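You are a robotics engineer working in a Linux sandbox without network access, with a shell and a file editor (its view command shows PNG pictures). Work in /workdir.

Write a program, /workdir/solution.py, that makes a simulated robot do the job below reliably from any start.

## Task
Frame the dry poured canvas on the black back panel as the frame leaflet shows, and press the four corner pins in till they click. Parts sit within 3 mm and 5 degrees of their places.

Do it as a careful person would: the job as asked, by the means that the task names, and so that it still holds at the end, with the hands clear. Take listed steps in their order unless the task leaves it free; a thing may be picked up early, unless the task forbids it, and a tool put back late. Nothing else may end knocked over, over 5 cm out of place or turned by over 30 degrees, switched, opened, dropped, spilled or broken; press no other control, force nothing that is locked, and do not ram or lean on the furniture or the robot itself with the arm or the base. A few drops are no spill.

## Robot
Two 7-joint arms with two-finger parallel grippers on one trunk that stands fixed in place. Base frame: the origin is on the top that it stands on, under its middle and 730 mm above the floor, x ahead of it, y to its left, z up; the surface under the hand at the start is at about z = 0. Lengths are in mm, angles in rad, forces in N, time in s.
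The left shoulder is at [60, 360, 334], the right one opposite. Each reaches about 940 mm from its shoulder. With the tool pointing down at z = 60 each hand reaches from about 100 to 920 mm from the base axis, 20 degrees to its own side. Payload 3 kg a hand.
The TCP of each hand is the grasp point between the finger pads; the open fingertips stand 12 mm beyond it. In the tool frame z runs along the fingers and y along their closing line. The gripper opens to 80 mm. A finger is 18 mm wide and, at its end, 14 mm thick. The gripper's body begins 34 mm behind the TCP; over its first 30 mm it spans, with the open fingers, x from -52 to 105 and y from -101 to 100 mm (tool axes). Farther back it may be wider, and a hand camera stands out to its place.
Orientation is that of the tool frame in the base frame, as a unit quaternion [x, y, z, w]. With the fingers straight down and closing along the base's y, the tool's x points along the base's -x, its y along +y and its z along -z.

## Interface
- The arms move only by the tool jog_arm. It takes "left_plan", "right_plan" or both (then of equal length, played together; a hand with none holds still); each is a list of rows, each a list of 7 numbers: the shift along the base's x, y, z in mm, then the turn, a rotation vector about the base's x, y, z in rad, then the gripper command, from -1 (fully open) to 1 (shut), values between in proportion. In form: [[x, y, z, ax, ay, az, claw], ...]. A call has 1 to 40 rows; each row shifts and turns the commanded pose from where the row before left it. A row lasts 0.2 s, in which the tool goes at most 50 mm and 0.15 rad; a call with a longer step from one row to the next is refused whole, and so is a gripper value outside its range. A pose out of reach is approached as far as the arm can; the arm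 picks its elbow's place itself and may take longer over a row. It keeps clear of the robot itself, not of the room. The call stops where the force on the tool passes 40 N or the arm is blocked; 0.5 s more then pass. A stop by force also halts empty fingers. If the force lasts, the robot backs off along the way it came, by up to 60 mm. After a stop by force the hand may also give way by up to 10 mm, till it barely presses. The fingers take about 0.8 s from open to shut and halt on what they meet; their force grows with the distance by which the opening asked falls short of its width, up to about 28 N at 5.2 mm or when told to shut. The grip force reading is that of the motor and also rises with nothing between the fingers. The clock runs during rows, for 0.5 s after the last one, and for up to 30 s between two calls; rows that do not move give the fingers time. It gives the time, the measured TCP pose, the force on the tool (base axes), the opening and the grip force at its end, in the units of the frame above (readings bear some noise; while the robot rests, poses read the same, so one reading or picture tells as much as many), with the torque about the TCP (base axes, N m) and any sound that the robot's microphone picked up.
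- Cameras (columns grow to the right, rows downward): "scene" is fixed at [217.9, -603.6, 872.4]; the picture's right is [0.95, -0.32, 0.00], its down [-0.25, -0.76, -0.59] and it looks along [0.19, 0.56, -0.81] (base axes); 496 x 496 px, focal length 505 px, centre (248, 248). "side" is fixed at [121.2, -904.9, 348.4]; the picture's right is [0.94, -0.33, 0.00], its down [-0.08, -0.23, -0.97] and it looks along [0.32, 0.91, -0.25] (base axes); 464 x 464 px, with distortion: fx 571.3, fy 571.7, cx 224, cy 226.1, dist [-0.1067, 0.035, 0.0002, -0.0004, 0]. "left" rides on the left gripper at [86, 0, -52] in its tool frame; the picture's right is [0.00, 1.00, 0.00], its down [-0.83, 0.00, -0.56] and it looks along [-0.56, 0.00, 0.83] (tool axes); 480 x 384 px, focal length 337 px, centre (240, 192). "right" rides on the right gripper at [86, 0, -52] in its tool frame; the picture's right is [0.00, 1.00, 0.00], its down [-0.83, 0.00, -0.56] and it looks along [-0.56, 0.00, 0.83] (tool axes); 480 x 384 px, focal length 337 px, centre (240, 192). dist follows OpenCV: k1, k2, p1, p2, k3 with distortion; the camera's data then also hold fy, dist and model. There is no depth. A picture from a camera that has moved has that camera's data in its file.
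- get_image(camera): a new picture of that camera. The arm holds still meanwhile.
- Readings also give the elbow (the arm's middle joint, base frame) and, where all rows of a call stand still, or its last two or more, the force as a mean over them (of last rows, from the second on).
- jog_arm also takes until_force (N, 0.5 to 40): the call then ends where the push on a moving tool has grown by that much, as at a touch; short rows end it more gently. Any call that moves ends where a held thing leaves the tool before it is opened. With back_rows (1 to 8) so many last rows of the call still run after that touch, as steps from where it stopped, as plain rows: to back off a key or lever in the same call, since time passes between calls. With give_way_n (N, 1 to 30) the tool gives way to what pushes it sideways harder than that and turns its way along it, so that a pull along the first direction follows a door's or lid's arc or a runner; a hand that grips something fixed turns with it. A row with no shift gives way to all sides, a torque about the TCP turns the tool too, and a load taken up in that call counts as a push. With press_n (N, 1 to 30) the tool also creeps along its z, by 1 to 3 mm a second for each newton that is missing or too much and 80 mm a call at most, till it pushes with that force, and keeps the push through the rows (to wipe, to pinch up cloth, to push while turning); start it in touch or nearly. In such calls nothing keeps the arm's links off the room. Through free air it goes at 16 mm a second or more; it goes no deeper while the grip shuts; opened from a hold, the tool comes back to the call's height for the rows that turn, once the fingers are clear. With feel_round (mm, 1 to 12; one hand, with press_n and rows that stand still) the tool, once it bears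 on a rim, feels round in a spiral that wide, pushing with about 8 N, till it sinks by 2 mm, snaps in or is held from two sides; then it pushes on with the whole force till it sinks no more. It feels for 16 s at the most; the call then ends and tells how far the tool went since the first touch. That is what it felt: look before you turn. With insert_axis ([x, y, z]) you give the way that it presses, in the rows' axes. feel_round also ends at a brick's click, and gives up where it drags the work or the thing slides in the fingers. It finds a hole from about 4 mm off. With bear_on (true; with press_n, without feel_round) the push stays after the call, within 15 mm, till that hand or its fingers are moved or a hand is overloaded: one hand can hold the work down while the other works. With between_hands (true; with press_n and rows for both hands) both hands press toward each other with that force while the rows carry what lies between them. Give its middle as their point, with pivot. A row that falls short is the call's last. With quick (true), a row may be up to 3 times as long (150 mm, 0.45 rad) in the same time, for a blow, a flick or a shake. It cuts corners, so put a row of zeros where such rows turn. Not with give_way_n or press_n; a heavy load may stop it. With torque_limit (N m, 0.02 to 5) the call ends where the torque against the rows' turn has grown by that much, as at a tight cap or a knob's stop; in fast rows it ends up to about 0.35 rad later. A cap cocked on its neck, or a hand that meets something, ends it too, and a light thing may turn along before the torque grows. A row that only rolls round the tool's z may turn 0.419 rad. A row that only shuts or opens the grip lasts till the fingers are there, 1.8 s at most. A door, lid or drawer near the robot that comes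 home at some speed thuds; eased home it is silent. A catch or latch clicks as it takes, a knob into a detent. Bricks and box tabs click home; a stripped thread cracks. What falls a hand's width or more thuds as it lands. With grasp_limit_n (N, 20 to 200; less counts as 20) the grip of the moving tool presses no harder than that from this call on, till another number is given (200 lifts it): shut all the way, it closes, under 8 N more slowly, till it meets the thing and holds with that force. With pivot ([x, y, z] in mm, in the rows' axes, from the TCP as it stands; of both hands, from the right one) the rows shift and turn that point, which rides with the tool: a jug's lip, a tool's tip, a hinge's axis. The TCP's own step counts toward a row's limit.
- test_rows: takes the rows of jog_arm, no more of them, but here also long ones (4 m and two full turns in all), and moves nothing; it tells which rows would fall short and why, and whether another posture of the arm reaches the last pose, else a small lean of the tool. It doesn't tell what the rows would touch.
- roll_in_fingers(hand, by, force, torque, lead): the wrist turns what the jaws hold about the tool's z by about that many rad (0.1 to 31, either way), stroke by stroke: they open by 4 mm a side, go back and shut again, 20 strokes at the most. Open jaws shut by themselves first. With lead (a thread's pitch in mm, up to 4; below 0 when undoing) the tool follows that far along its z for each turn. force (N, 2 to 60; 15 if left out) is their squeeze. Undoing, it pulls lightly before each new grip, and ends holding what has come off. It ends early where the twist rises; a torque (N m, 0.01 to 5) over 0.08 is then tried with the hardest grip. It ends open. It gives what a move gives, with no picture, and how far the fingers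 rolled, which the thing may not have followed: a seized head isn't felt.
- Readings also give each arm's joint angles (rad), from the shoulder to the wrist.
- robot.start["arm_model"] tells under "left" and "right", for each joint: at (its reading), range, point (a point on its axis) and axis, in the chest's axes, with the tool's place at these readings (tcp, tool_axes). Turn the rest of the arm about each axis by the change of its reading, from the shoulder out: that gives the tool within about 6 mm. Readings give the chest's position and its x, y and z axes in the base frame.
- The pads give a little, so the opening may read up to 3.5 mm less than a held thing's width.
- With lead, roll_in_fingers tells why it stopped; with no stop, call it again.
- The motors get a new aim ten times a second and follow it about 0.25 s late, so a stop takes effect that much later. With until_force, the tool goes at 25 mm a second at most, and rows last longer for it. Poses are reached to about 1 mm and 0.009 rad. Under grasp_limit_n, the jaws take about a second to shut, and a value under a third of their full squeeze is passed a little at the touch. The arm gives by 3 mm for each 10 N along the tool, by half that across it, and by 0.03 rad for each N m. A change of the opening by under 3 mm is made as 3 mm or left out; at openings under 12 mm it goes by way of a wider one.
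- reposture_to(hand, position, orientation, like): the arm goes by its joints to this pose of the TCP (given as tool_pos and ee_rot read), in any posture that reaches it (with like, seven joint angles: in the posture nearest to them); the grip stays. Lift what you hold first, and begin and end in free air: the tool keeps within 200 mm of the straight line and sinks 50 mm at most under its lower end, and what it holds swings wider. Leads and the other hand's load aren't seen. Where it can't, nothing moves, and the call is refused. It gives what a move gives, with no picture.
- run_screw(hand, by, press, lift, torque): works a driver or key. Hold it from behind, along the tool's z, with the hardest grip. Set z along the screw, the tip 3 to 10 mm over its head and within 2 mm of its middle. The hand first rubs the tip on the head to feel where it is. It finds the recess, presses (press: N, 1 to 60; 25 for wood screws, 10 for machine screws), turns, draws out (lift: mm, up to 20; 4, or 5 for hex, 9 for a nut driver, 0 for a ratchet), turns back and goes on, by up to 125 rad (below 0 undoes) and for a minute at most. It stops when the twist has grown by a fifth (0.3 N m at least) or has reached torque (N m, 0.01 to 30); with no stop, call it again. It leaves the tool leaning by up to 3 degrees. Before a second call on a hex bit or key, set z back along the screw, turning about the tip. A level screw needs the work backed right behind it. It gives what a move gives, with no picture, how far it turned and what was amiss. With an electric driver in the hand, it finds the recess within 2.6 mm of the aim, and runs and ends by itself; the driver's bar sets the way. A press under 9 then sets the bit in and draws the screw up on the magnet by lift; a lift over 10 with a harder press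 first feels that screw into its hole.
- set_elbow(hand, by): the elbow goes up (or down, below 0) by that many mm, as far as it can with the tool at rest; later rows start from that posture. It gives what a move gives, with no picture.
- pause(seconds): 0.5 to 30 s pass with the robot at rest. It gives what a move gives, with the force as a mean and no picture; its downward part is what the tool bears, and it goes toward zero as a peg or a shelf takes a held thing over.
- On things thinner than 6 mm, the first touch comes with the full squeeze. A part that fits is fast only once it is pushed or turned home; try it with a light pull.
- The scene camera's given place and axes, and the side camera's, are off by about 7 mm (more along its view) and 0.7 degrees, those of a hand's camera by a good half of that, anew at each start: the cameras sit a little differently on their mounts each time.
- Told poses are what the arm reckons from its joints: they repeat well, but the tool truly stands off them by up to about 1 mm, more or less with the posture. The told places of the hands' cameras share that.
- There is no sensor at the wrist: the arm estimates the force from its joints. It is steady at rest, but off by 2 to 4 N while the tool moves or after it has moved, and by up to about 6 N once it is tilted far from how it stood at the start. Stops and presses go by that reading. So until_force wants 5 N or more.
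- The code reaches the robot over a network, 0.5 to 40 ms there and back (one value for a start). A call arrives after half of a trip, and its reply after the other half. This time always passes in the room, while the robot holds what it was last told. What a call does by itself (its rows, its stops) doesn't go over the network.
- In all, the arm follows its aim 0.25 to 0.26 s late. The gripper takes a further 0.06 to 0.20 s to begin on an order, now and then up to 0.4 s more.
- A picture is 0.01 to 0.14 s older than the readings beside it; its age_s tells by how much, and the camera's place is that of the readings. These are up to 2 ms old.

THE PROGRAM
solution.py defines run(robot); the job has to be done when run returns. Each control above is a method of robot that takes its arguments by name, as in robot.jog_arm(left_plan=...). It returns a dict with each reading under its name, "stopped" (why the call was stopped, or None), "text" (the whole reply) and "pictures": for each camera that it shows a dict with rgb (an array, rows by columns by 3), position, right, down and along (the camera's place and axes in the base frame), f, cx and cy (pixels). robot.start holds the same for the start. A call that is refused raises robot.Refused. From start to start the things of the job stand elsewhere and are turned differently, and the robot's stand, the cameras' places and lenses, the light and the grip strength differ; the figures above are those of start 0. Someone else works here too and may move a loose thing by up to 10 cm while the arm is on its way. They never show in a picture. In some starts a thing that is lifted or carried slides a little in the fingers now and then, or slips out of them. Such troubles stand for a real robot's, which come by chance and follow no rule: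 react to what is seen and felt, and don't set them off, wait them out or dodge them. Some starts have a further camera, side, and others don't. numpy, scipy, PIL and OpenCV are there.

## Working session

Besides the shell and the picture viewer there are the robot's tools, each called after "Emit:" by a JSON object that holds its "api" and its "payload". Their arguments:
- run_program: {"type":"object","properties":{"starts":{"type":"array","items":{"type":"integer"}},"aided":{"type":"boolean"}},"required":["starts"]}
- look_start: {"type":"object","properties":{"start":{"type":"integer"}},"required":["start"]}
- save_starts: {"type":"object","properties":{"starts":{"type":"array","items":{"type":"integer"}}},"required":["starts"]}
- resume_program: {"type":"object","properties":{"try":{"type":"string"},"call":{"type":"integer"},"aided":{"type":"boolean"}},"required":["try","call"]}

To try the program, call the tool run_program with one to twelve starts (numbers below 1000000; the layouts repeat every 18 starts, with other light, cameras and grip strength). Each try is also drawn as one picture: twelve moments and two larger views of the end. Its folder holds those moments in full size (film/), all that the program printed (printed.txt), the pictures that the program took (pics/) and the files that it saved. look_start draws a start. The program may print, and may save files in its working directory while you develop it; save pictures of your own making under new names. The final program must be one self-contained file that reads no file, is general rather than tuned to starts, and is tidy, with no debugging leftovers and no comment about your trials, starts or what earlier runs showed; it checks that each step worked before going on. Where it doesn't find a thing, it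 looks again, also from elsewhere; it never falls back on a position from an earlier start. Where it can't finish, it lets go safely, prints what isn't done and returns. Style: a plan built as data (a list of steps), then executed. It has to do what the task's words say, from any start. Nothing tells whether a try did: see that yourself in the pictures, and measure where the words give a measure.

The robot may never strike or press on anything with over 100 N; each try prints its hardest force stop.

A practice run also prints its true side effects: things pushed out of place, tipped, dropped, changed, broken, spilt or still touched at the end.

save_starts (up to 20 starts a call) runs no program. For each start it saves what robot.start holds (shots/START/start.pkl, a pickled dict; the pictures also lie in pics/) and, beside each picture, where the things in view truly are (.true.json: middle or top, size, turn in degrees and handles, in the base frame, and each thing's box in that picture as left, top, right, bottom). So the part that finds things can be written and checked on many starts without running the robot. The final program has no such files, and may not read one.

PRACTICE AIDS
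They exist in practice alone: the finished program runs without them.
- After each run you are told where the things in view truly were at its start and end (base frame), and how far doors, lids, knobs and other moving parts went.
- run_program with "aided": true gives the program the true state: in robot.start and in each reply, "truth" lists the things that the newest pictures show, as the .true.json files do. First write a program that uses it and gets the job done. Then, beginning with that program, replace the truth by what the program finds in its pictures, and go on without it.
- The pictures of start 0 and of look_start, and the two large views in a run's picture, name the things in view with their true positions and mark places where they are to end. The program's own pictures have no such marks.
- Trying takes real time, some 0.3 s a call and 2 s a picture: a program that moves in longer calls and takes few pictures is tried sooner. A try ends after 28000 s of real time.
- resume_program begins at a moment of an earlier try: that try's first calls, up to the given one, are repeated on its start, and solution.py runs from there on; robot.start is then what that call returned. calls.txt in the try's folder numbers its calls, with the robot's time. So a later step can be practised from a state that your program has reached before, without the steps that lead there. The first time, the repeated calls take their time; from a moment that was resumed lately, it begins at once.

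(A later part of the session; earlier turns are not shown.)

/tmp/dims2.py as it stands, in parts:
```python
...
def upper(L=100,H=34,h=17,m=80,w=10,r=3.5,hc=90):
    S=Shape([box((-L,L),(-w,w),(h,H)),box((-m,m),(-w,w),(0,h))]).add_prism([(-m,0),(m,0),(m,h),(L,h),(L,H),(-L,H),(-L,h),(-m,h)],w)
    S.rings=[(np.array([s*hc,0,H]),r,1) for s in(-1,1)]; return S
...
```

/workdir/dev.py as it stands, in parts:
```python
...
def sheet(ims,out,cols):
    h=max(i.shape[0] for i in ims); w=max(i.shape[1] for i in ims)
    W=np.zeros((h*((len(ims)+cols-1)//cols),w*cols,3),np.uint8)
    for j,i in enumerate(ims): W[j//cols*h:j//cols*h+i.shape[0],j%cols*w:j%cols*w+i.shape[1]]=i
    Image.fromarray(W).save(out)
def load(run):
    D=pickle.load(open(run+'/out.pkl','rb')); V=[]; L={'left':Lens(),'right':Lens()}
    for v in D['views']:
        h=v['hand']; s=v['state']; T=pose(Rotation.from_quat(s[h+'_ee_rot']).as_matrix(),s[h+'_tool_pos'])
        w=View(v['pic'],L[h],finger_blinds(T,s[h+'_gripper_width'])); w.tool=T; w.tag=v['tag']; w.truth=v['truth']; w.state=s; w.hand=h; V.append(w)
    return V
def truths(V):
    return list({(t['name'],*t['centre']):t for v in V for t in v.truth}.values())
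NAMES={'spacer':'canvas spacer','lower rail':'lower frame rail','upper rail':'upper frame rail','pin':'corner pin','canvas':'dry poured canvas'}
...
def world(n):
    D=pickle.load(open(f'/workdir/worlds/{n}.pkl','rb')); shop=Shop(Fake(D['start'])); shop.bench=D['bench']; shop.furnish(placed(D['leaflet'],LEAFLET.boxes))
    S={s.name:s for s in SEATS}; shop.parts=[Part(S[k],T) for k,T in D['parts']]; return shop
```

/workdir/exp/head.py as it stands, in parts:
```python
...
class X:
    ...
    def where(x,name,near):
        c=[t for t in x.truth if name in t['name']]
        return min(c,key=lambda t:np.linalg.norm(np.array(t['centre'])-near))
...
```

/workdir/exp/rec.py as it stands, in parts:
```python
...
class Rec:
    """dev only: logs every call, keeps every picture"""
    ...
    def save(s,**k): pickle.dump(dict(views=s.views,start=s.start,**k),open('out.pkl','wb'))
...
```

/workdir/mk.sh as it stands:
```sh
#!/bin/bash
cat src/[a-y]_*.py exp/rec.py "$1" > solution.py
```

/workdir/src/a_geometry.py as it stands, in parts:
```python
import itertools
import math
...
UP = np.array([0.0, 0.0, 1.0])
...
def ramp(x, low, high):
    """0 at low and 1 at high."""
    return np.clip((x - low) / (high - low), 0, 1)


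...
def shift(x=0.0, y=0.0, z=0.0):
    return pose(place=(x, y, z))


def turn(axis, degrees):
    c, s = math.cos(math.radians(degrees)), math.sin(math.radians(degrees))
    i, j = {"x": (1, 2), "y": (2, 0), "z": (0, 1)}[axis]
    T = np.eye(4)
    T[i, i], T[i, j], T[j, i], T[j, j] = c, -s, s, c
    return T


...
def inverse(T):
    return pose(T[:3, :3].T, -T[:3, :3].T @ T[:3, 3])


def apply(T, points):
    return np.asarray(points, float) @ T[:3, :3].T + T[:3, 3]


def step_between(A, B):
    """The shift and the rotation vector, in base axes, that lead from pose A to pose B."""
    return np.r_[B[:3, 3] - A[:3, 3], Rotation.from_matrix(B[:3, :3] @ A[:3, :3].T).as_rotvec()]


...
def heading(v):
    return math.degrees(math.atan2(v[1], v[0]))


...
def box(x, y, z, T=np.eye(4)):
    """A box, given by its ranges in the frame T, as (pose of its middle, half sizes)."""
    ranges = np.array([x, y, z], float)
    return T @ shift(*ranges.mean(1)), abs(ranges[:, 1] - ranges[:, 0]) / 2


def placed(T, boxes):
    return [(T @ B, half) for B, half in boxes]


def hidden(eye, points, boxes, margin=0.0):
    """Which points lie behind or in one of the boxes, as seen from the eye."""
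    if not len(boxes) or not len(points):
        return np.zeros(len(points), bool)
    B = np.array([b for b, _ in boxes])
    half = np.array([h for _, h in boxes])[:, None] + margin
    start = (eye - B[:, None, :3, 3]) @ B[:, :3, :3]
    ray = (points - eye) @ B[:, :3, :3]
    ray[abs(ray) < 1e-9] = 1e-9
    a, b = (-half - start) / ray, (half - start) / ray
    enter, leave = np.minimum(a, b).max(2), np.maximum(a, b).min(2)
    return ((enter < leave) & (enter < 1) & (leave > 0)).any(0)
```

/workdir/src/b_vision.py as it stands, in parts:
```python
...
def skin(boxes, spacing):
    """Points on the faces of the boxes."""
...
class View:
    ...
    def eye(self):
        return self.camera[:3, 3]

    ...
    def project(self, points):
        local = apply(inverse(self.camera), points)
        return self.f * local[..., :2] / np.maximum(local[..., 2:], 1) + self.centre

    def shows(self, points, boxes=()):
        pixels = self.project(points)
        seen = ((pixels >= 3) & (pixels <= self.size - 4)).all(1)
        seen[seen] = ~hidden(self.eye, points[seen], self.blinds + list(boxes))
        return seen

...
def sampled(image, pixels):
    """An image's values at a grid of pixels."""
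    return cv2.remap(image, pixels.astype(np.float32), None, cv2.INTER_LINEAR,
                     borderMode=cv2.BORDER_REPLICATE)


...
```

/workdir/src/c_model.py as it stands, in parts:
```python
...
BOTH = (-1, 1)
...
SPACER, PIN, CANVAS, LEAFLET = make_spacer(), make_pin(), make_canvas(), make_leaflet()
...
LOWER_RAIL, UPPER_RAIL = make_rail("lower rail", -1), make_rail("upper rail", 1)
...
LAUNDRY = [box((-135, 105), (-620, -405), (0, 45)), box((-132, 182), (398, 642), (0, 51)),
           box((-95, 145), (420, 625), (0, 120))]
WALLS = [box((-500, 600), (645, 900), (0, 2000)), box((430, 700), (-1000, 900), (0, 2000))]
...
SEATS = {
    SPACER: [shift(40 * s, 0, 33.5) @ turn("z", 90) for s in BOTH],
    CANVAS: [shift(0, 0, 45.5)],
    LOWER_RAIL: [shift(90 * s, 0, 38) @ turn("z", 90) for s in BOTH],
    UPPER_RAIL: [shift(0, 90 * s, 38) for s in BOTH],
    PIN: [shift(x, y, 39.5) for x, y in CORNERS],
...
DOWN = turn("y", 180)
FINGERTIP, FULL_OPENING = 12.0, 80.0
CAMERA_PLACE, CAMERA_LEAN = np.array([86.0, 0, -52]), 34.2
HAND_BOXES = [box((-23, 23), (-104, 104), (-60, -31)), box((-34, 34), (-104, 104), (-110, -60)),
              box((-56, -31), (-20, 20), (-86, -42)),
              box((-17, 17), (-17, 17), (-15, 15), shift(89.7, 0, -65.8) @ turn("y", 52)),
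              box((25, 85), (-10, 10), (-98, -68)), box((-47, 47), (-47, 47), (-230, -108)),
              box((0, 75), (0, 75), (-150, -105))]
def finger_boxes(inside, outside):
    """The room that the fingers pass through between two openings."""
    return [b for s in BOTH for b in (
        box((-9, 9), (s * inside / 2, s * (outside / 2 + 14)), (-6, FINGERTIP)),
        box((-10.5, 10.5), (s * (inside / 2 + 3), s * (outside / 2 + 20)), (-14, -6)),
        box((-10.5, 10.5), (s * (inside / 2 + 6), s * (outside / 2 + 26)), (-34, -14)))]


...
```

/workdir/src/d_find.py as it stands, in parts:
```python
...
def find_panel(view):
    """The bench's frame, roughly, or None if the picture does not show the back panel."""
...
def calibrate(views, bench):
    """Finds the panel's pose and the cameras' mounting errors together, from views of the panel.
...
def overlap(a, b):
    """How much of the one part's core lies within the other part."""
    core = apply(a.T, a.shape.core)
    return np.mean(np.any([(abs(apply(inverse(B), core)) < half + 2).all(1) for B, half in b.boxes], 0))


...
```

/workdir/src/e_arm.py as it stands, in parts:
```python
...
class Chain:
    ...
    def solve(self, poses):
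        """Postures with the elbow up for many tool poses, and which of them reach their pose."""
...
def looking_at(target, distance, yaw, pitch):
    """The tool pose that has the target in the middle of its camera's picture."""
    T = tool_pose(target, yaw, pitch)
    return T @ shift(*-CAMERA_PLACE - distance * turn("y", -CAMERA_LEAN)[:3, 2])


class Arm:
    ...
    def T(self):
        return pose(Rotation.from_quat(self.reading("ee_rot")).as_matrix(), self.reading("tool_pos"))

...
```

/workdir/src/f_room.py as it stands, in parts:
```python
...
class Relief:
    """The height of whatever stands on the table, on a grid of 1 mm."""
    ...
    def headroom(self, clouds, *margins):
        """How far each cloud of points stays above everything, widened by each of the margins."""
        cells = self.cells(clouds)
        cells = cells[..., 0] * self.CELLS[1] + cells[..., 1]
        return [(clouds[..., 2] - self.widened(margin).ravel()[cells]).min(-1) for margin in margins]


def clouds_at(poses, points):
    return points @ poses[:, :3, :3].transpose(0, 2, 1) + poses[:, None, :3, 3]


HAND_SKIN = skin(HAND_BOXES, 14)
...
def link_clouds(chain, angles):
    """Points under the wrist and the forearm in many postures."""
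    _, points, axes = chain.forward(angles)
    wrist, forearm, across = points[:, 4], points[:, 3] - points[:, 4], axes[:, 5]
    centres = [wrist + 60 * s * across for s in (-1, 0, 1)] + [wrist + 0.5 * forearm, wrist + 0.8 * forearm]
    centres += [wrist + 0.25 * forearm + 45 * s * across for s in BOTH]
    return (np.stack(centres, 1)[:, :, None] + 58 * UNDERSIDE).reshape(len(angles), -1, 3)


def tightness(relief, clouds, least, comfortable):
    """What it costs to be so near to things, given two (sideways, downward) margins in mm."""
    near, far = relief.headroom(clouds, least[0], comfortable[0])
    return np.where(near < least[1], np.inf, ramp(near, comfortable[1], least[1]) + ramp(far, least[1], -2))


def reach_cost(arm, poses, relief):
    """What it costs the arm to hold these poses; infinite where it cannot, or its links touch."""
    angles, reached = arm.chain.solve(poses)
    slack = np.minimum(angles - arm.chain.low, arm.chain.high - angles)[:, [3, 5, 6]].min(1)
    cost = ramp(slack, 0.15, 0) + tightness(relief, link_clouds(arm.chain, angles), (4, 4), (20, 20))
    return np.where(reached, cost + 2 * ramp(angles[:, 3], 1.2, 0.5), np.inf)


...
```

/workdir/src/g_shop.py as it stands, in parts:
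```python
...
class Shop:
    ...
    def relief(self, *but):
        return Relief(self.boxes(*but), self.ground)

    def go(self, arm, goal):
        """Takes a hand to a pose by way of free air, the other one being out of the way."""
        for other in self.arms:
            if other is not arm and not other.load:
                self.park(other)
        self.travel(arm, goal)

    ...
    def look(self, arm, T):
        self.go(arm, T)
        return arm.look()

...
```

```bash
cd /workdir; python3 - <<'EOF'
import re
p='src/a_geometry.py'; s=open(p).read()
s=s.replace('''def hidden(eye''','''def inside(points, boxes, margin=0.0):
    return np.any([(abs(apply(inverse(B), points)) < half + margin).all(-1) for B, half in boxes], 0)


def hidden(eye''')
open(p,'w').write(s)
p='src/d_find.py'; s=open(p).read()
s=s.replace('''    core = apply(a.T, a.shape.core)
    return np.mean(np.any([(abs(apply(inverse(B), core)) < half + 2).all(1) for B, half in b.boxes], 0))''','''    return inside(apply(a.T, a.shape.core), b.boxes, 2).mean()''')
open(p,'w').write(s)
p='src/f_room.py'; s=open(p).read()
s=s.replace('''    centres = [wrist + 60 * s * across for s in (-1, 0, 1)] + [wrist + 0.5 * forearm, wrist + 0.8 * forearm]
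''','''    centres = [wrist + 60 * s * across for s in (-1, 0, 1)] + [wrist + k * forearm for k in (0.5, 0.8, 1)]
''')
s=s.replace('''    return np.where(reached, cost + 2 * ramp(angles[:, 3], 1.2, 0.5), np.inf)''','''    cost += 2 * ramp(angles[:, 3], 1.2, 0.5) + ramp(-arm.side * poses[:, 1, 3], 0, 500)
    return np.where(reached, cost, np.inf)''')
open(p,'w').write(s)
EOF
cat > src/h_grips.py <<'EOF'


# ---------------------------------------------------------------------------------------------
# Choosing how to take a part and how to set it down. Costs are about 1 for each thing that is
# awkward, and infinite for what cannot be done.
# ---------------------------------------------------------------------------------------------

DIRECT, BY_THE_TABLE, BY_THE_OTHER_HAND = 0.0, 5.0, 10.0
LEAST_GAP, RELEASE_GAP = 2.5, 3.5


class Grips:
    """Ways to take a shape, as tool poses in its frame. Each row is a pose, the point that it
    grips, a cost and the detour that the part then makes to its seat. The fingers may also come
    askew by some degrees, and turn the part square as they shut."""

    def __init__(self, shape, rows, skews):
        rows = [row for row in rows if not inside(apply(inverse(row[0]), shape.skin), HAND_BOXES, 3).any()]
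        self.square, _, self.costs, self.detours = map(np.array, zip(*rows))
        self.askew = np.array([shift(*point) @ turn("x", skew) @ shift(*-point) @ G
                               for G, point, _, _ in rows for skew in skews])
        self.rows = np.repeat(np.arange(len(rows)), len(skews))
        self.skew_costs = np.tile(1.5 * np.abs(skews) / max(skews), len(rows))
        self.widths = widths_across(shape, self.askew)


def widths_across(shape, grips):
    """How far the fingers must be open to come to these poses on a shape."""
    x, y, z = np.moveaxis(clouds_at(np.linalg.inv(grips), shape.skin), -1, 0)
    return 2 * (abs(y) * ((abs(x) < 11) & (z < FINGERTIP + 1))).max(1)


def bar_grips(shape, offsets, depths):
    """Across a bar, from above or from a side; the first depth is the one to seat it with."""
    rows, length = [], shape.size[0]
    for roll, offset in itertools.product((0, 90, -90), {s * x for x in offsets for s in BOTH}):
        points = apply(turn("x", -roll), shape.skin)
        section = points[abs(points[:, 0] - offset) < 9]
        low, high = section.min(0), section.max(0)
        top = turn("x", roll) @ shift(offset, (low[1] + high[1]) / 2, high[2])
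        for depth, flip, pitch in itertools.product(depths, (0, 180), (-20, -10, 0, 15, 30, 40)):
            tips = top @ shift(z=9 * abs(math.sin(math.radians(pitch))) - depth) @ turn("z", flip)
            G = tips @ turn("y", -pitch) @ DOWN @ shift(z=-FINGERTIP)
            ends = apply(inverse(G), [(s * length / 2, 0, 0) for s in BOTH])
            cost = (pitch / 40) ** 2 + (3 * offset / length) ** 2 + 0.7 * (not in_own_view(ends).any())
            detour = BY_THE_OTHER_HAND if roll else DIRECT if depth == depths[0] else BY_THE_TABLE
            rows.append((G, apply(top, (0, 0, -depth / 2)), cost + 0.5 * (depth < 12), detour))
    return Grips(shape, rows, (0, -10, 10, -20, 20))


def in_own_view(points):
    """Which points of the tool's frame the hand's camera sees."""
    x, y, z = apply(turn("y", CAMERA_LEAN), points - CAMERA_PLACE).T
    return abs(x) < 0.53 * z


def pin_grips():
    """By the head or the shaft. At a lean of 0 the fingers come from the side, at 90 from above."""
    rows = []
    for lean, flip in itertools.product((-35, -20, 0, 12, 24, 32, 39, 45, 52, 60, 70, 80, 90), (0, 180)):
        frame = turn("y", 90 + lean) @ turn("z", flip)
        for x, z in ((0, 6.5), (0, 9), (-3.7, 7.9), (3.7, 7.9), (-5, 9), (5, 9)):
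            cost = 0.1 * abs(x) + 0.15 * (z - 6.5)
            rows.append((shift(z=20) @ frame @ shift(-x, 0, -z), 20 * UP, cost, DIRECT if lean > 0 else BY_THE_TABLE))
        if abs(lean) < 25:
            reach = FINGERTIP * math.cos(math.radians(lean)) + 9 * abs(math.sin(math.radians(lean))) - 2.5
            rows += [(shift(-reach, 0, along) @ frame, along * UP, 1.5, BY_THE_TABLE) for along in (4, -4)]
    return Grips(PIN, rows, (0, -15, 15, -30, 30, -45, 45))


GRIPS = {SPACER: bar_grips(SPACER, (0, 20, 37, 62), (13, 8)), PIN: pin_grips(),
         LOWER_RAIL: bar_grips(LOWER_RAIL, (0, 24, 42, 60), (8, 14)),
         UPPER_RAIL: bar_grips(UPPER_RAIL, (0, 24, 42, 60), (8, 14))}

# The turns that leave a shape as it is, and from how far above its seat it may be let go.
ALIKE = {shape: np.array([turn("z", a) for a in range(0, 360, 15 if shape is PIN else 180)]) for shape in GRIPS}
MOST_DROP = {SPACER: 3.0, LOWER_RAIL: 9.5, UPPER_RAIL: 9.5, PIN: 24.0}


def finger_clouds(poses, widths, gap):
    points = skin(finger_boxes(0, 2 * gap), 5)
    sides = np.repeat(BOTH, len(points) // 2)[:, None] * [0, 0.5, 0]
    return clouds_at(poses, points + widths[:, None, None] * sides)


def summed(count, *stages):
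    """Adds up the costs that the stages give for some of count cases, dropping the hopeless."""
    costs = np.zeros(count)
    for stage in stages:
        hopeful = np.flatnonzero(np.isfinite(costs))
        for k in range(0, len(hopeful), 500):
            costs[hopeful[k:k + 500]] += stage(hopeful[k:k + 500])
    return costs


def lean_cost(poses):
    return np.where(poses[:, 2, 2] < -0.1, 0.5 * (1 + poses[:, 2, 2]), np.inf)


def hand_costs(arms, poses, relief, first=lambda k: 0.0):
    """What it costs each arm to bring its hand to these poses, the fingers aside."""
    costs = summed(len(poses), first, lambda k: lean_cost(poses[k]),
                   lambda k: tightness(relief, clouds_at(poses[k], HAND_SKIN), (3, 2), (10, 10)))
    return np.array([summed(len(poses), lambda k: costs[k], lambda k: reach_cost(arm, poses[k], relief))
                     for arm in arms])


def pick_costs(arms, poses, widths, relief):
    """What it costs each arm to put its fingers round a part at these tool poses."""
    def fingers(k):
        near, far = relief.headroom(finger_clouds(poses[k], widths[k], LEAST_GAP), 1, 4)
        return np.where(near < 0.7, np.inf, 0.5 * ramp(near, 2, 0.7) + 0.7 * ramp(far, 0.7, -2))

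    costs = summed(len(poses), lambda k: np.where(np.isfinite(lean_cost(poses[k])), 0, np.inf), fingers)
    return hand_costs(arms, poses, relief, lambda k: costs[k])


def landings(arms, shape, grips, targets, relief, most_drop):
    """For each arm, grip and target pose of a part: the cost of letting it go there, and for each
    grip and target: how far above the target that has to be."""
    poses = (targets[None] @ grips[:, None]).reshape(-1, 4, 4)
    widths = np.repeat(widths_across(shape, grips), len(targets))
    drops = summed(len(poses), lambda k: np.where(np.isfinite(lean_cost(poses[k])), 0, np.inf),
                   lambda k: np.maximum.reduce([
                       0.7 - relief.headroom(finger_clouds(poses[k], widths[k], RELEASE_GAP), 1)[0],
                       4 - relief.headroom(clouds_at(poses[k], HAND_SKIN), 3)[0], np.zeros(len(k))]))
    poses[:, 2, 3] += np.minimum(drops, most_drop)
    costs = hand_costs(arms, poses, relief, lambda k: np.where(drops[k] > most_drop, np.inf, (drops[k] / most_drop) ** 2))
    return costs.reshape(len(arms), len(grips), -1), drops.reshape(len(grips), -1)


def alike(shape, poses):
    return (np.array(poses)[:, None] @ ALIKE[shape]).reshape(-1, 4, 4)


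Pick = collections.namedtuple("Pick", "cost part arm grip square width detour")


def best_picks(arms, part, seats, relief, seat_relief):
    """Ways to take a part that is to go to one of the seats, cheapest first."""
    grips, spins = GRIPS[part.shape], np.eye(4)[None]
    if part.shape is PIN:
        spins = ALIKE[PIN] if part.T[2, 2] > 0.7 else ALIKE[PIN][[0, 1, -1]]
    poses = (spins[:, None] @ grips.askew).reshape(-1, 4, 4)
    rows, widths, skew_costs = (np.tile(a, len(spins)) for a in (grips.rows, grips.widths, grips.skew_costs))
    costs = pick_costs(arms, part.T @ poses, widths, relief) + skew_costs + grips.costs[rows]
    onward = np.tile(np.maximum(grips.detours, BY_THE_TABLE), (len(arms), 1))
    direct = [row for row in np.unique(rows[np.isfinite(costs.min(0))]) if grips.detours[row] == DIRECT]
    if direct and len(seats):
        seating, _ = landings(arms, part.shape, grips.square[direct], alike(part.shape, seats), seat_relief,
                              MOST_DROP[part.shape])
        onward[:, direct] = np.minimum(seating.min(2), BY_THE_TABLE)
    costs += onward[:, rows]
    best = zip(*np.unravel_index(np.argsort(costs, axis=None)[:12], costs.shape))
    return [Pick(costs[a, k], part, arms[a], poses[k], spins[k // len(grips.rows)] @ grips.square[rows[k]],
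                 widths[k], onward[a, rows[k]]) for a, k in best if np.isfinite(costs[a, k])]
EOF
sed -i 's/^import itertools/import collections\nimport itertools/' src/a_geometry.py
cat > /tmp/p1.py <<'EOF'
import time; t0=time.time()
exec(open('/workdir/dev.py').read())
print('load',round(time.time()-t0,1),{s.name:(len(g.square),len(g.askew)) for s,g in GRIPS.items()})
ORDER=[SPACER,CANVAS,LOWER_RAIL,UPPER_RAIL,PIN]
def desc(p,B):
    if not p: return 'NONE'
    p=p[0]; G=p.square; T=p.part.T@p.grip
    skew=math.degrees(np.linalg.norm(step_between(G,p.grip)[3:]))
    if p.part.shape is PIN: d='l%d%s'%(round(math.degrees(math.asin(-G[2,2]))),'' if G[2,0]*1<1e-6 else 'f')+('s' if apply(G,(0,0,8))[2]<12 else '')
    else: d='o%d/p%d'%(apply(G,(0,0,12))[0],round(math.degrees(math.asin(G[0,2]))))
    return '%s%.1f(%s%s;%.1f)'%(p.arm.name[0].upper(),p.cost,d,'/k%d'%round(skew) if skew>1 else '',p.detour)
for n in map(int,sys.argv[1:]):
    shop=world(n); B=shop.bench; t0=time.time(); out=[]
    final=Relief([b for s in ORDER[:4] for S in SEATS[s] for b in placed(B@S,s.boxes)],shop.ground)
    pins=[p for p in shop.parts if p.shape is PIN]; pl={p:[] for p in pins}
    for shape in ORDER:
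        if shape in(SPACER,LOWER_RAIL,PIN):
            for p in pins: pl[p].append(desc(best_picks(shop.arms,p,[B@S for S in SEATS[PIN]],shop.relief(p),final),B))
        if shape is PIN: break
        mine=[p for p in shop.parts if p.shape is shape]
        if shape is not CANVAS:
            for p in mine: out.append(shape.name[0]+':'+desc(best_picks(shop.arms,p,[B@S for S in SEATS[shape]],shop.relief(p),shop.relief(p)),B))
        for p,S in zip(mine,SEATS[shape]): p.T=B@S
    print('L%d'%n,*out,'%.0fs'%(time.time()-t0))
    for p in pins: print('     ',apply(inverse(B),p.place).astype(int),'h%d'%heading(p.T[:3,2]),*pl[p],flush=True)
EOF
export OMP_NUM_THREADS=1; timeout 500 python3 /tmp/p1.py 0 1 > /tmp/o1 & timeout 500 python3 /tmp/p1.py 2 3 >/tmp/o2; wait; cat /tmp/o1 /tmp/o2
```

```text
load 3.7 {'spacer': (460, 2300), 'pin': (172, 1204), 'lower rail': (424, 2120), 'upper rail': (420, 2100)}
L0 s:R3.0(o20/p-30/k10;0.8) s:L1.1(o0/p0;0.1) l:R1.7(o-24/p0;0.7) l:L1.3(o24/p0;0.7) u:NONE u:R3.6(o60/p0/k20;0.7) 16s
      [  61 -118   17] h-2 NONE NONE NONE
      [122 -85  17] h-83 R9.9(l0/k45;5.0) R9.9(l0/k45;5.0) R9.9(l0/k45;5.0)
      [-153   40   12] h-152 L5.9(l-35f;5.0) L6.3(l-35f;5.0) L9.0(l-20fs;5.0)
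      [ -50 -127   17] h26 R3.3(l24f/k45;0.6) R6.6(l12f/k45;1.8) NONE
L1 s:L1.0(o0/p0;0.1) s:L11.3(o0/p10/k10;10.0) l:L2.0(o60/p0;0.7) l:L1.3(o24/p0;0.7) u:L1.3(o24/p0;0.7) u:NONE 22s
      [-158   14   12] h-2 R0.4(l45f;0.2) R0.5(l24f;0.5) R0.5(l24f;0.5)
      [ 123 -137   18] h-51 R8.8(l12/k45;5.0) R6.2(l0/k30;5.0) R6.2(l0/k30;5.0)
      [-171 -374    5] h151 NONE NONE NONE
      [  16 -182   18] h7 NONE NONE NONE
load 3.8 {'spacer': (460, 2300), 'pin': (172, 1204), 'lower rail': (424, 2120), 'upper rail': (420, 2100)}
L2 s:L1.7(o-20/p15;0.1) s:NONE l:R2.7(o24/p0;0.8) l:L2.3(o42/p-30;0.7) u:R1.9(o24/p0;0.7) u:NONE 17s
      [143 -52  13] h-170 L1.4(l32f;0.3) L1.7(l24f;0.4) L2.3(l12f;0.6)
      [139 -23  18] h2 L6.5(l-20s;5.0) L6.5(l-20s;5.0) L6.5(l-20s;5.0)
      [151 -98  14] h40 L6.4(l-35/k30;5.0) L7.4(l-35/k30;5.0) R7.5(l-20s/k30;5.0)
      [-151 -341   13] h-169 NONE NONE NONE
L3 s:L1.7(o0/p-10;0.1) s:L0.9(o0/p0;0.1) l:L1.3(o24/p0;0.7) l:L1.4(o0/p-15;0.8) u:NONE u:L4.1(o42/p0/k10;0.7) 12s
      [  20 -133   17] h30 R3.8(l39/k45;0.3) NONE NONE
      [  47 -180   18] h176 NONE NONE NONE
      [ 184 -118    5] h83 NONE NONE NONE
      [-140  -99   17] h161 R7.9(l-20s/k15;5.0) R8.8(l0s/k30;5.0) R8.8(l0s/k30;5.0)
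```

```bash
cd /workdir; cat > /tmp/tr.py <<'EOF'
exec(open('/workdir/dev.py').read())
for run in sorted(glob.glob('runs/007_*')+glob.glob('runs/017_*')):
    n=int(run[-3:])%18; V=load(run); B=pickle.load(open(f'worlds/{n}.pkl','rb'))['bench']
    print(n,*['%s %s %s y%d'%(t['name'],(np.array(t['centre'])-B[:3,3]).astype(int),np.array(t['size']).astype(int),t['yaw']) for t in truths(V) if t['name'] not in list(NAMES.values())+['frame leaflet','framing board','back panel']],sep=' | ')
V=load('runs/007_start180'); print([(i,v.tag) for i,v in enumerate(V)])
sheet([V[i].rgb.astype(np.uint8)[::-1,::-1] for i in range(len(V)) if V[i].tag=='survey'],'v/a.png',3)
EOF
python3 /tmp/tr.py
```

```text
Traceback (most recent call last):
  File "/tmp/tr.py", line 4, in <module>
    print(n,*['%s %s %s y%d'%(t['name'],(np.array(t['centre'])-B[:3,3]).astype(int),np.array(t['size']).astype(int),t['yaw']) for t in truths(V) if t['name'] not in list(NAMES.values())+['frame leaflet','framing board','back panel']],sep=' | ')
                                                                                             ~^^^^^^^^
KeyError: 'size'
```

View /workdir/v/a.png

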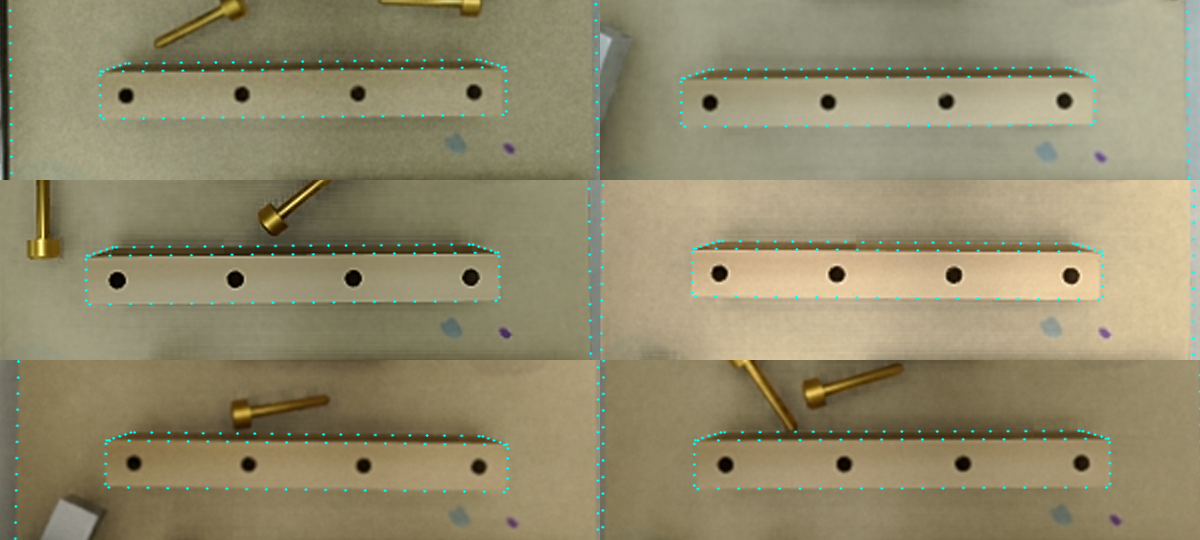

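```bash
cd /workdir; rm -f v/a.png; cat > /tmp/tr.py <<'EOF'
exec(open('/workdir/dev.py').read())
for run in sorted(glob.glob('runs/007_*')+glob.glob('runs/017_*')):
    n=int(run[-3:])%18; V=load(run); B=pickle.load(open(f'worlds/{n}.pkl','rb'))['bench']
    T=[t for t in truths(V) if t['name'] not in list(NAMES.values())+['frame leaflet','framing board','back panel'] and t['centre'][1]>200]
    if n==0: print(T)
    print(n,*['%s %s y%d'%(t['name'][:12],(np.array(t['centre'])-B[:3,3]).astype(int),t['yaw']) for t in T],sep=' | ')
ims=[]
for r in ('runs/017_start186','runs/017_start187','runs/017_start193'):
    V=load(r); ims+=[V[-1].rgb.astype(np.uint8)[::-1,::-1]]
sheet(ims,'v/a.png',3)
EOF
python3 /tmp/tr.py
```

```text
[{'name': 'yellow paint shirt', 'centre': [369.0, 471.0, 36.0], 'corners': [[486.0, 518.0, 12.0], [403.0, 570.0, 6.0], [269.0, 400.0, 8.0], [318.0, 370.0, 8.0]], 'top_z': 115.0, 'own_corners': [[373.0, 392.0, 5.0], [365.0, 464.0, 5.0], [467.0, 520.0, 5.0], [292.0, 416.0, 5.0]], 'lies_open': 0.2, 'neck': [392.0, 555.0, 9.0]}, {'name': 'laundry tray', 'centre': [378.0, 468.0, 25.0], 'size': [310.0, 240.0, 50.0], 'yaw': 0.0, 'tilt': 0, 'foot_top_z': [0.0, 50.0]}]Traceback (most recent call last):
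  File "/tmp/tr.py", line 6, in <module>
    print(n,*['%s %s y%d'%(t['name'][:12],(np.array(t['centre'])-B[:3,3]).astype(int),t['yaw']) for t in T],sep=' | ')
                                                                                      ~^^^^^^^
KeyError: 'yaw'
```

View /workdir/v/a.png

```text
The path /workdir/v/a.png does not exist. Please provide a valid path.
```

```bash
cd /workdir; rm -f v/a.png; cat > /tmp/tr.py <<'EOF'
exec(open('/workdir/dev.py').read())
for run in sorted(glob.glob('runs/007_*')+glob.glob('runs/017_*')):
    n=int(run[-3:])%18; V=load(run); B=pickle.load(open(f'worlds/{n}.pkl','rb'))['bench']
    T={t['name']:t for t in truths(V) if 'shirt' in t['name']}.values()
    print(n,*['%s %s top%d y%s'%(t['name'][:6],(np.array(t['centre'])-B[:3,3]).astype(int),t.get('top_z',0),(np.array(t['corners'])[:,1]-B[1,3]).astype(int)) for t in T],sep=' | ')
ims=[]
for r in ('runs/017_start186','runs/017_start187','runs/017_start193'):
    V=load(r); ims+=[V[-1].rgb.astype(np.uint8)[::-1,::-1]]
sheet(ims,'v/a.png',3)
EOF
python3 /tmp/tr.py
```

```text
Traceback (most recent call last):
  File "/tmp/tr.py", line 5, in <module>
    print(n,*['%s %s top%d y%s'%(t['name'][:6],(np.array(t['centre'])-B[:3,3]).astype(int),t.get('top_z',0),(np.array(t['corners'])[:,1]-B[1,3]).astype(int)) for t in T],sep=' | ')
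                                                                                                                      ~^^^^^^^^^^^
KeyError: 'corners'
```

View /workdir/v/a.png

```text
The path /workdir/v/a.png does not exist. Please provide a valid path.
```

```bash
cd /workdir; rm -f v/a.png; cat > /tmp/tr.py <<'EOF'
exec(open('/workdir/dev.py').read())
for run in sorted(glob.glob('runs/007_*')+glob.glob('runs/017_*')):
    n=int(run[-3:])%18; V=load(run); B=pickle.load(open(f'worlds/{n}.pkl','rb'))['bench']
    T={t['name']:t for t in truths(V) if 'shirt' in t['name'] and 'corners' in t and t['centre'][1]>0}.values()
    print(n,*['%s %s top%d y%s'%(t['name'][:6],(np.array(t['centre'])-B[:3,3]).astype(int),t.get('top_z',0),(np.array(t['corners'])[:,1]-B[1,3]).astype(int)) for t in T],sep=' | ')
ims=[]
for r in ('runs/017_start186','runs/017_start187','runs/017_start193'):
    V=load(r); ims+=[V[-1].rgb.astype(np.uint8)[::-1,::-1]]
sheet(ims,'v/a.png',3)
EOF
python3 /tmp/tr.py
```

```text
0 | yellow [ 16 523  36] top115 y[570 622 452 422]
1 | yellow [ 15 522  35] top115 y[569 621 451 421]
2 | yellow [ 16 523  36] top115 y[570 622 452 422]
3 | yellow [ 16 523  36] top115 y[570 622 452 422]
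4 | yellow [ 16 522  36] top115 y[569 621 451 421]
5 | yellow [ 15 522  36] top115 y[569 621 451 421]
8 | yellow [ 16 522  35] top115 y[569 621 451 421]
9 | yellow [ 16 522  35] top115 y[569 621 451 421]
10 | yellow [ 15 522  35] top115 y[569 621 451 421]
12 | yellow [ 16 522  35] top115 y[569 621 451 421]
14 | yellow [ 15 523  36] top115 y[570 622 452 422]
17 | yellow [ 15 522  35] top115 y[569 621 451 421]
6 | yellow [ 15 523  36] top115 y[570 622 452 422]
7 | yellow [ 16 523  36] top115 y[570 622 452 422]
11 | yellow [ 16 523  36] top115 y[570 622 452 422]
13 | yellow [ 16 523  36] top115 y[570 622 452 422]
15 | yellow [ 15 523  36] top115 y[570 622 452 422]
16 | yellow [ 15 522  36] top115 y[569 621 451 421]
```

View /workdir/v/a.png

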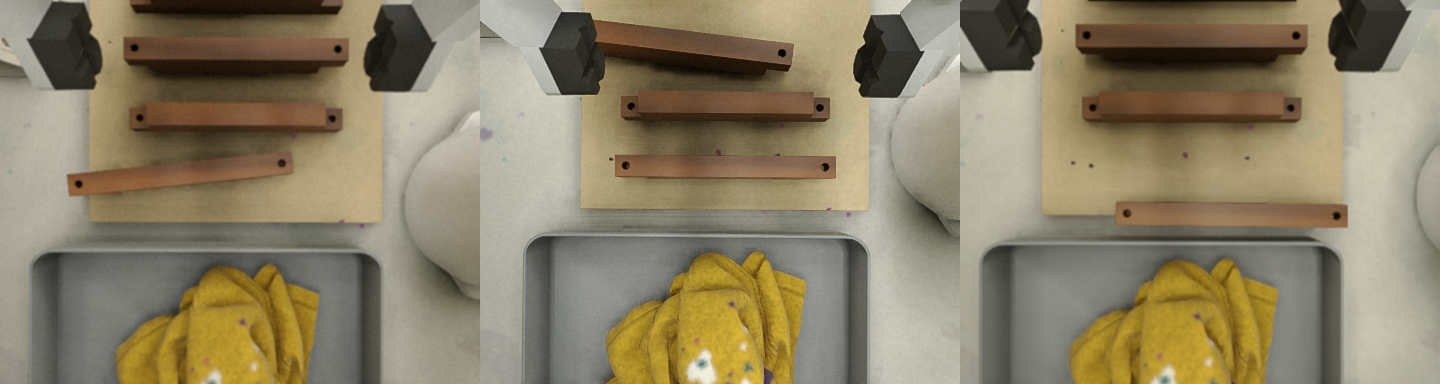

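```bash
cd /workdir; cat > /tmp/st.py <<'EOF'
exec(open('/workdir/dev.py').read())
V=load('runs/017_start193'); B,q=calibrate([V[i] for i in (1,2,3,4,9,10,11,12)],find_panel(V[0])); print(q,len(V))
a,b=V[-1],V[-2]
xs=np.arange(-110,160,1.0); ys=np.arange(395,560,1.0); X,Y=np.meshgrid(xs,ys); S=[]; zs=np.arange(0,135,2.0)
for z in zs:
    P=apply(B,np.dstack([X,Y,0*X+z])); I=[sampled(v.smooth.mean(2),v.project(P)) for v in (a,b)]
    ok=np.all([v.shows(P.reshape(-1,3)).reshape(X.shape) for v in (a,b)],0)
    g=lambda m:cv2.GaussianBlur(m,(0,0),4); I=[i-g(i) for i in I]
    S.append(ok*g(I[0]*I[1])/np.sqrt(g(I[0]**2)*g(I[1]**2)+1))
S=np.array(S); Z=zs[S.argmax(0)]; Z[S.max(0)<0.75]=-1
print('    ',xs[::18].astype(int))
for j in range(0,len(ys),8): print(int(ys[j]),np.array([int(np.median(Z[j:j+8,i:i+18][Z[j:j+8,i:i+18]>=0])) if (Z[j:j+8,i:i+18]>=0).sum()>20 else -1 for i in range(0,len(xs),18)]))
EOF
python3 /tmp/st.py
```

```text
0.8192326538090099 17
     [-110  -92  -74  -56  -38  -20   -2   16   34   52   70   88  106  124  142]
395 [28 -1 -1 26 26 -1 -1 -1 -1 -1 -1  0 -1  2  0]
403 [-1 -1 -1 -1 -1 -1 -1 -1 -1 -1 -1 -1 -1 -1 -1]
411 [-1 -1 -1 -1 -1 -1 -1 -1 -1 -1 -1 -1 -1 -1 -1]
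419 [-1 -1 -1 -1 -1 -1 -1 -1 -1 -1 -1 -1 -1 -1 -1]
427 [-1 -1 -1 -1 -1 -1 -1 -1 -1 -1 -1 -1 -1 -1 -1]
435 [-1 -1 -1 -1 -1 -1 -1 -1 -1 -1 -1 -1 -1 -1 -1]
443 [-1 -1 -1 -1 -1 -1 -1 -1 -1 -1 -1 -1 -1 -1 -1]
451 [-1 -1 -1 -1 -1 -1 -1 -1 -1 -1 -1 -1 -1 -1 -1]
459 [-1 -1 -1 -1 -1 -1 -1 -1 -1 -1 -1 -1 -1 -1 -1]
467 [-1 -1 -1 -1 -1 -1 -1 -1 -1 -1 -1 -1 -1 -1 -1]
475 [-1 -1 -1 -1 -1 -1 -1 -1 -1 -1 -1 -1 -1 -1 -1]
483 [-1 -1 -1 -1 -1 -1 -1 -1 -1 -1 -1 -1 -1 -1 -1]
491 [-1 -1 -1 -1 -1 -1 -1 -1 -1 -1 -1 -1 -1 -1 -1]
499 [-1 -1 -1 -1 -1 -1 -1 -1 -1 -1 -1 -1 -1 -1 -1]
507 [-1 -1 -1 -1 -1 -1 -1 -1 -1 -1 -1 -1 -1 -1 -1]
515 [-1 -1 -1 -1 -1 -1 -1 -1 -1 -1 -1 -1 -1 -1 -1]
523 [-1 -1 -1 -1 -1 -1 -1 -1 -1 -1 -1 -1 -1 -1 -1]
531 [-1 -1 -1 -1 -1 -1 -1 -1 -1 -1 -1 -1 -1 -1 -1]
539 [-1 -1 -1 -1 -1 -1 -1 -1 -1 -1 -1 -1 -1 -1 -1]
547 [-1 -1 -1 -1 -1 -1 -1 -1 -1 -1 -1 -1 -1 -1 -1]
555 [-1 -1 -1 -1 -1 -1 -1 -1 -1 -1 -1 -1 -1 -1 -1]
```

```bash
cd /workdir; cat > /tmp/st.py <<'EOF'
exec(open('/workdir/dev.py').read())
V=load('runs/017_start193'); B,q=calibrate([V[i] for i in (1,2,3,4,9,10,11,12)],find_panel(V[0])); a=V[-1]
W=load('runs/007_start190'); B2,q=calibrate([v for v in W if v.tag=='cal'],find_panel(W[0]))
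print(apply(inverse(B),a.eye),[(v.tag,apply(inverse(B2),v.eye).astype(int).tolist()) for v in W if v.tag!='cal'])
b=max(W,key=lambda v:v.eye[1])
xs=np.arange(-110,160,1.0); ys=np.arange(395,540,1.0); X,Y=np.meshgrid(xs,ys); S=[]; zs=np.arange(0,135,2.0)
for z in zs:
    P=[apply(b_,np.dstack([X,Y,0*X+z])) for b_ in (B,B2)]; I=[sampled(v.smooth.mean(2),v.project(p)) for v,p in zip((a,b),P)]
    ok=np.all([v.shows(p.reshape(-1,3)).reshape(X.shape) for v,p in zip((a,b),P)],0)
    g=lambda m:cv2.GaussianBlur(m,(0,0),5); I=[i-g(i) for i in I]
    S.append(ok*g(I[0]*I[1])/np.sqrt(g(I[0]**2)*g(I[1]**2)+1))
S=np.array(S); Z=zs[S.argmax(0)]; Z[S.max(0)<0.7]=-1
print('    ',xs[::18].astype(int))
for j in range(0,len(ys),10): print(int(ys[j]),np.array([int(np.median(Z[j:j+10,i:i+18][Z[j:j+10,i:i+18]>=0])) if (Z[j:j+10,i:i+18]>=0).sum()>20 else -1 for i in range(0,len(xs),18)]))
EOF
python3 /tmp/st.py
```

```text
[ -8.  357.8 335.3] [('first', [30, -79, 444]), ('survey', [0, -118, 348]), ('survey', [1, -242, 347]), ('survey', [0, -367, 349]), ('survey', [0, 60, 345]), ('survey', [0, 198, 344]), ('survey', [0, 338, 345])]
     [-110  -92  -74  -56  -38  -20   -2   16   34   52   70   88  106  124  142]
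395 [52 52 52 50 50 50 50 50 54 54 58 58 60 58 58]
405 [52 48 46 46 42 42 42 46 50 50 52 56 56 52 52]
415 [ 54  94 120  36  24  32  32  28  38  42  -1 104  86  46  40]
425 [54 86 36 16 16 26 48 12 22  4 -1 92 68 48 40]
435 [54 30 30 16 18 52 64 30 18 14 48 -1 52 32 40]
445 [54 30 30 10 18 62 64 60 32 40 36 -1 -1 16 40]
455 [54 24 24 34 52 87 60 60 40 34 26 32 -1 -1 40]
465 [54 16 14 36 41 92 82 76 58 30 22 12  5 -1 40]
475 [54 84  6 32 30 86 82 74 60 46 22 12  0 -1 40]
485 [54 68  2 24  7 20 -1 62 54 46 28 20  6 -1 40]
495 [54  8 22 14  0  0 -1 -1 44 40 26 20 18 -1 40]
505 [42  0  8  0 16 -1 -1 -1 30 32 18 18 12  4 40]
515 [-1  0  8  0  6 -1 -1 -1 -1 20 10  6  6  0 -1]
525 [-1  0  0  0  0 -1 -1 -1 -1  6 -1  2  0  0 -1]
535 [-1 -1 -1 -1 -1 -1 -1 -1 -1 -1 -1 -1 -1 -1 -1]
```

```bash
cd /workdir; python3 - <<'EOF'
p='src/c_model.py'; s=open(p).read()
s=s.replace('''           box((-95, 145), (420, 625), (0, 120))]''','''           box((-95, 145), (430, 625), (0, 70)), box((-95, 145), (490, 625), (0, 120))]''')
open(p,'w').write(s)
p='src/h_grips.py'; s=open(p).read()
s=s.replace('''    for lean, flip in itertools.product((-35, -20, 0, 12, 24, 32, 39, 45, 52, 60, 70, 80, 90), (0, 180)):
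''','''    for lean, flip in itertools.product((-55, -45, -35, -20, 0, 12, 24, 32, 39, 45, 52, 60, 70, 80, 90), (0, 180)):
''')
s=s.replace('''        if abs(lean) < 25:
            reach = FINGERTIP * math.cos(math.radians(lean)) + 9 * abs(math.sin(math.radians(lean))) - 2.5
            rows += [(shift(-reach, 0, along) @ frame, along * UP, 1.5, BY_THE_TABLE) for along in (4, -4)]
''','''        corner = (math.copysign(9, lean * frame[1, 1] * -1) if lean else 0, 0, FINGERTIP)
        if lean < 50:
            rows += [(shift(2.6, 0, along) @ frame @ shift(*np.negative(corner)), along * UP, 1.5, BY_THE_TABLE) for along in (4, -4)]
    for lean, flip, aside in itertools.product((0, 20, 35), (90, -90), (-5, 0, 5)):
        frame = turn("y", 97) @ turn("z", flip) @ turn("y", lean)
        rows.append((shift(4, 0, 0) @ frame @ shift(aside, 0, -FINGERTIP), 0 * UP, 3, BY_THE_TABLE))
''')
open(p,'w').write(s)
EOF
cat > /tmp/p2.py <<'EOF'
exec(open('/workdir/dev.py').read())
def diag(shop,part,relief):
    grips=GRIPS[part.shape]; spins=ALIKE[PIN][[0,1,-1]] if part.shape is PIN else np.eye(4)[None]
    poses=part.T@(spins[:,None]@grips.askew).reshape(-1,4,4); w=np.tile(grips.widths,len(spins))
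    k=np.flatnonzero(poses[:,2,2]<-0.1); poses,w=poses[k],w[k]
    f=relief.headroom(finger_clouds(poses,w,LEAST_GAP),1)[0]; h=relief.headroom(clouds_at(poses,HAND_SKIN),3)[0]
    print(' n',len(k),'fingers',(f>0.7).sum(),'best %.1f'%f.max(),'hand',(h>2).sum(),'both',((f>0.7)&(h>2)).sum(),end=' ')
    ok=(f>0.7)&(h>2)
    if ok.any():
        for arm in shop.arms:
            q,r=arm.chain.solve(poses[ok]); l=relief.headroom(link_clouds(arm.chain,q),4)[0]
            print(arm.name,'ik',r.sum(),'links',(r&(l>4)).sum(),end=' ')
    print()
for n,at in [(0,(61,-118)),(1,(-171,-374)),(1,(16,-182)),(2,(-151,-341)),(2,(-162,-196)),(3,(47,-180)),(3,(184,-118)),(3,(-68,355)),(13,(-35,377))]:
    shop=world(n); p=min(shop.parts,key=lambda p:np.linalg.norm(apply(inverse(shop.bench),p.place)[:2]-at))
    print(n,at,p.shape.name,end=''); diag(shop,p,shop.relief(p))
EOF
python3 /tmp/p2.py
```

```text
0 (61, -118) pin n 4710 fingers 7 best 1.5 hand 358 both 5 right ik 5 links 5 left ik 5 links 5 
1 (-171, -374) pin n 4710 fingers 338 best 4.4 hand 25 both 5 right ik 0 links 0 left ik 0 links 0 
1 (16, -182) pin n 4626 fingers 0 best -2.3 hand 0 both 0 
2 (-151, -341) pin n 4194 fingers 466 best 9.6 hand 100 both 17 right ik 0 links 0 left ik 16 links 1 
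2 (-162, -196) spacer n 1340 fingers 714 best 21.4 hand 59 both 50 right ik 0 links 0 left ik 48 links 0 
3 (47, -180) pin n 4626 fingers 0 best 0.5 hand 0 both 0 
3 (184, -118) pin n 4710 fingers 8 best 1.3 hand 0 both 0 
3 (-68, 355) upper rail n 1260 fingers 531 best 25.7 hand 262 both 254 right ik 252 links 244 left ik 52 links 52 
13 (-35, 377) upper rail n 1260 fingers 0 best -3.7 hand 187 both 0 
```

```bash
cd /workdir; rm -f v/a.png; python3 - <<'EOF'
from PIL import Image
import glob
fs=['start0/pics/000_side.png']+sorted(glob.glob('shots/2/pics/*scene.png'))[:1]+sorted(glob.glob('shots/1/pics/*scene.png'))[:1]
print(fs, glob.glob('runs/007_start182/film/*')[:20])
W=Image.new('RGB',(1500,500))
for i,f in enumerate(fs): W.paste(Image.open(f).convert('RGB'),(500*i,0))
W.save('v/a.png')
EOF
```

```text
['start0/pics/000_side.png', 'shots/2/pics/000_scene.png', 'shots/1/pics/000_scene.png'] ['runs/007_start182/film/11_41s.png', 'runs/007_start182/film/03_12s.png', 'runs/007_start182/film/02_6s.png', 'runs/007_start182/film/01_6s.png', 'runs/007_start182/film/00_0s.png', 'runs/007_start182/film/04_18s.png', 'runs/007_start182/film/07_25s.png', 'runs/007_start182/film/08_31s.png', 'runs/007_start182/film/05_18s.png', 'runs/007_start182/film/10_37s.png', 'runs/007_start182/film/06_25s.png', 'runs/007_start182/film/09_37s.png']
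```

View /workdir/v/a.png

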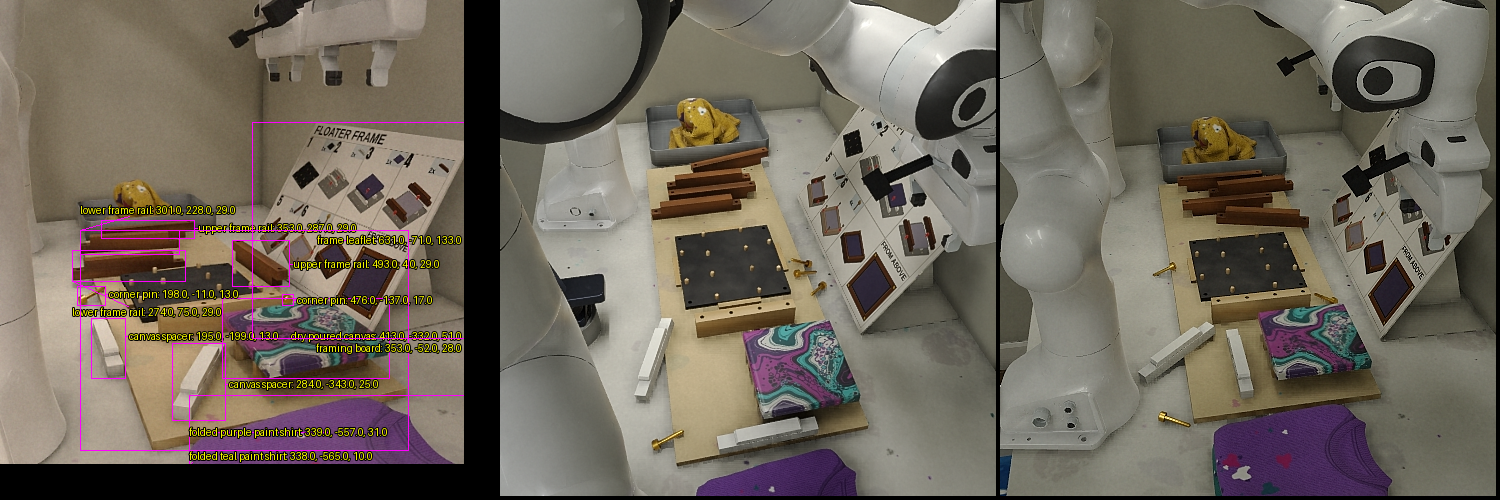

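```bash
cd /workdir; cat > exp/s3.py <<'EOF'
def run(robot):
    R=Rec(robot); shop=Shop(R)
    try:
        a=shop.right
        for tgt,d,yaw,pitch in [((0,0,0),450,0,0),((0,0,100),480,0,-30),((0,0,0),400,60,0)]:
            shop.look(a,looking_at(tgt,d,yaw,pitch))
        a=shop.left
        for tgt,d,yaw,pitch in [((120,-330,0),400,90,0),((100,-360,100),450,60,-20)]:
            shop.look(a,looking_at(tgt,d,yaw,pitch))
    except Exception:
        print(traceback.format_exc())
    R.save()
EOF
./mk.sh exp/s3.py
```

```text
(no output)
```

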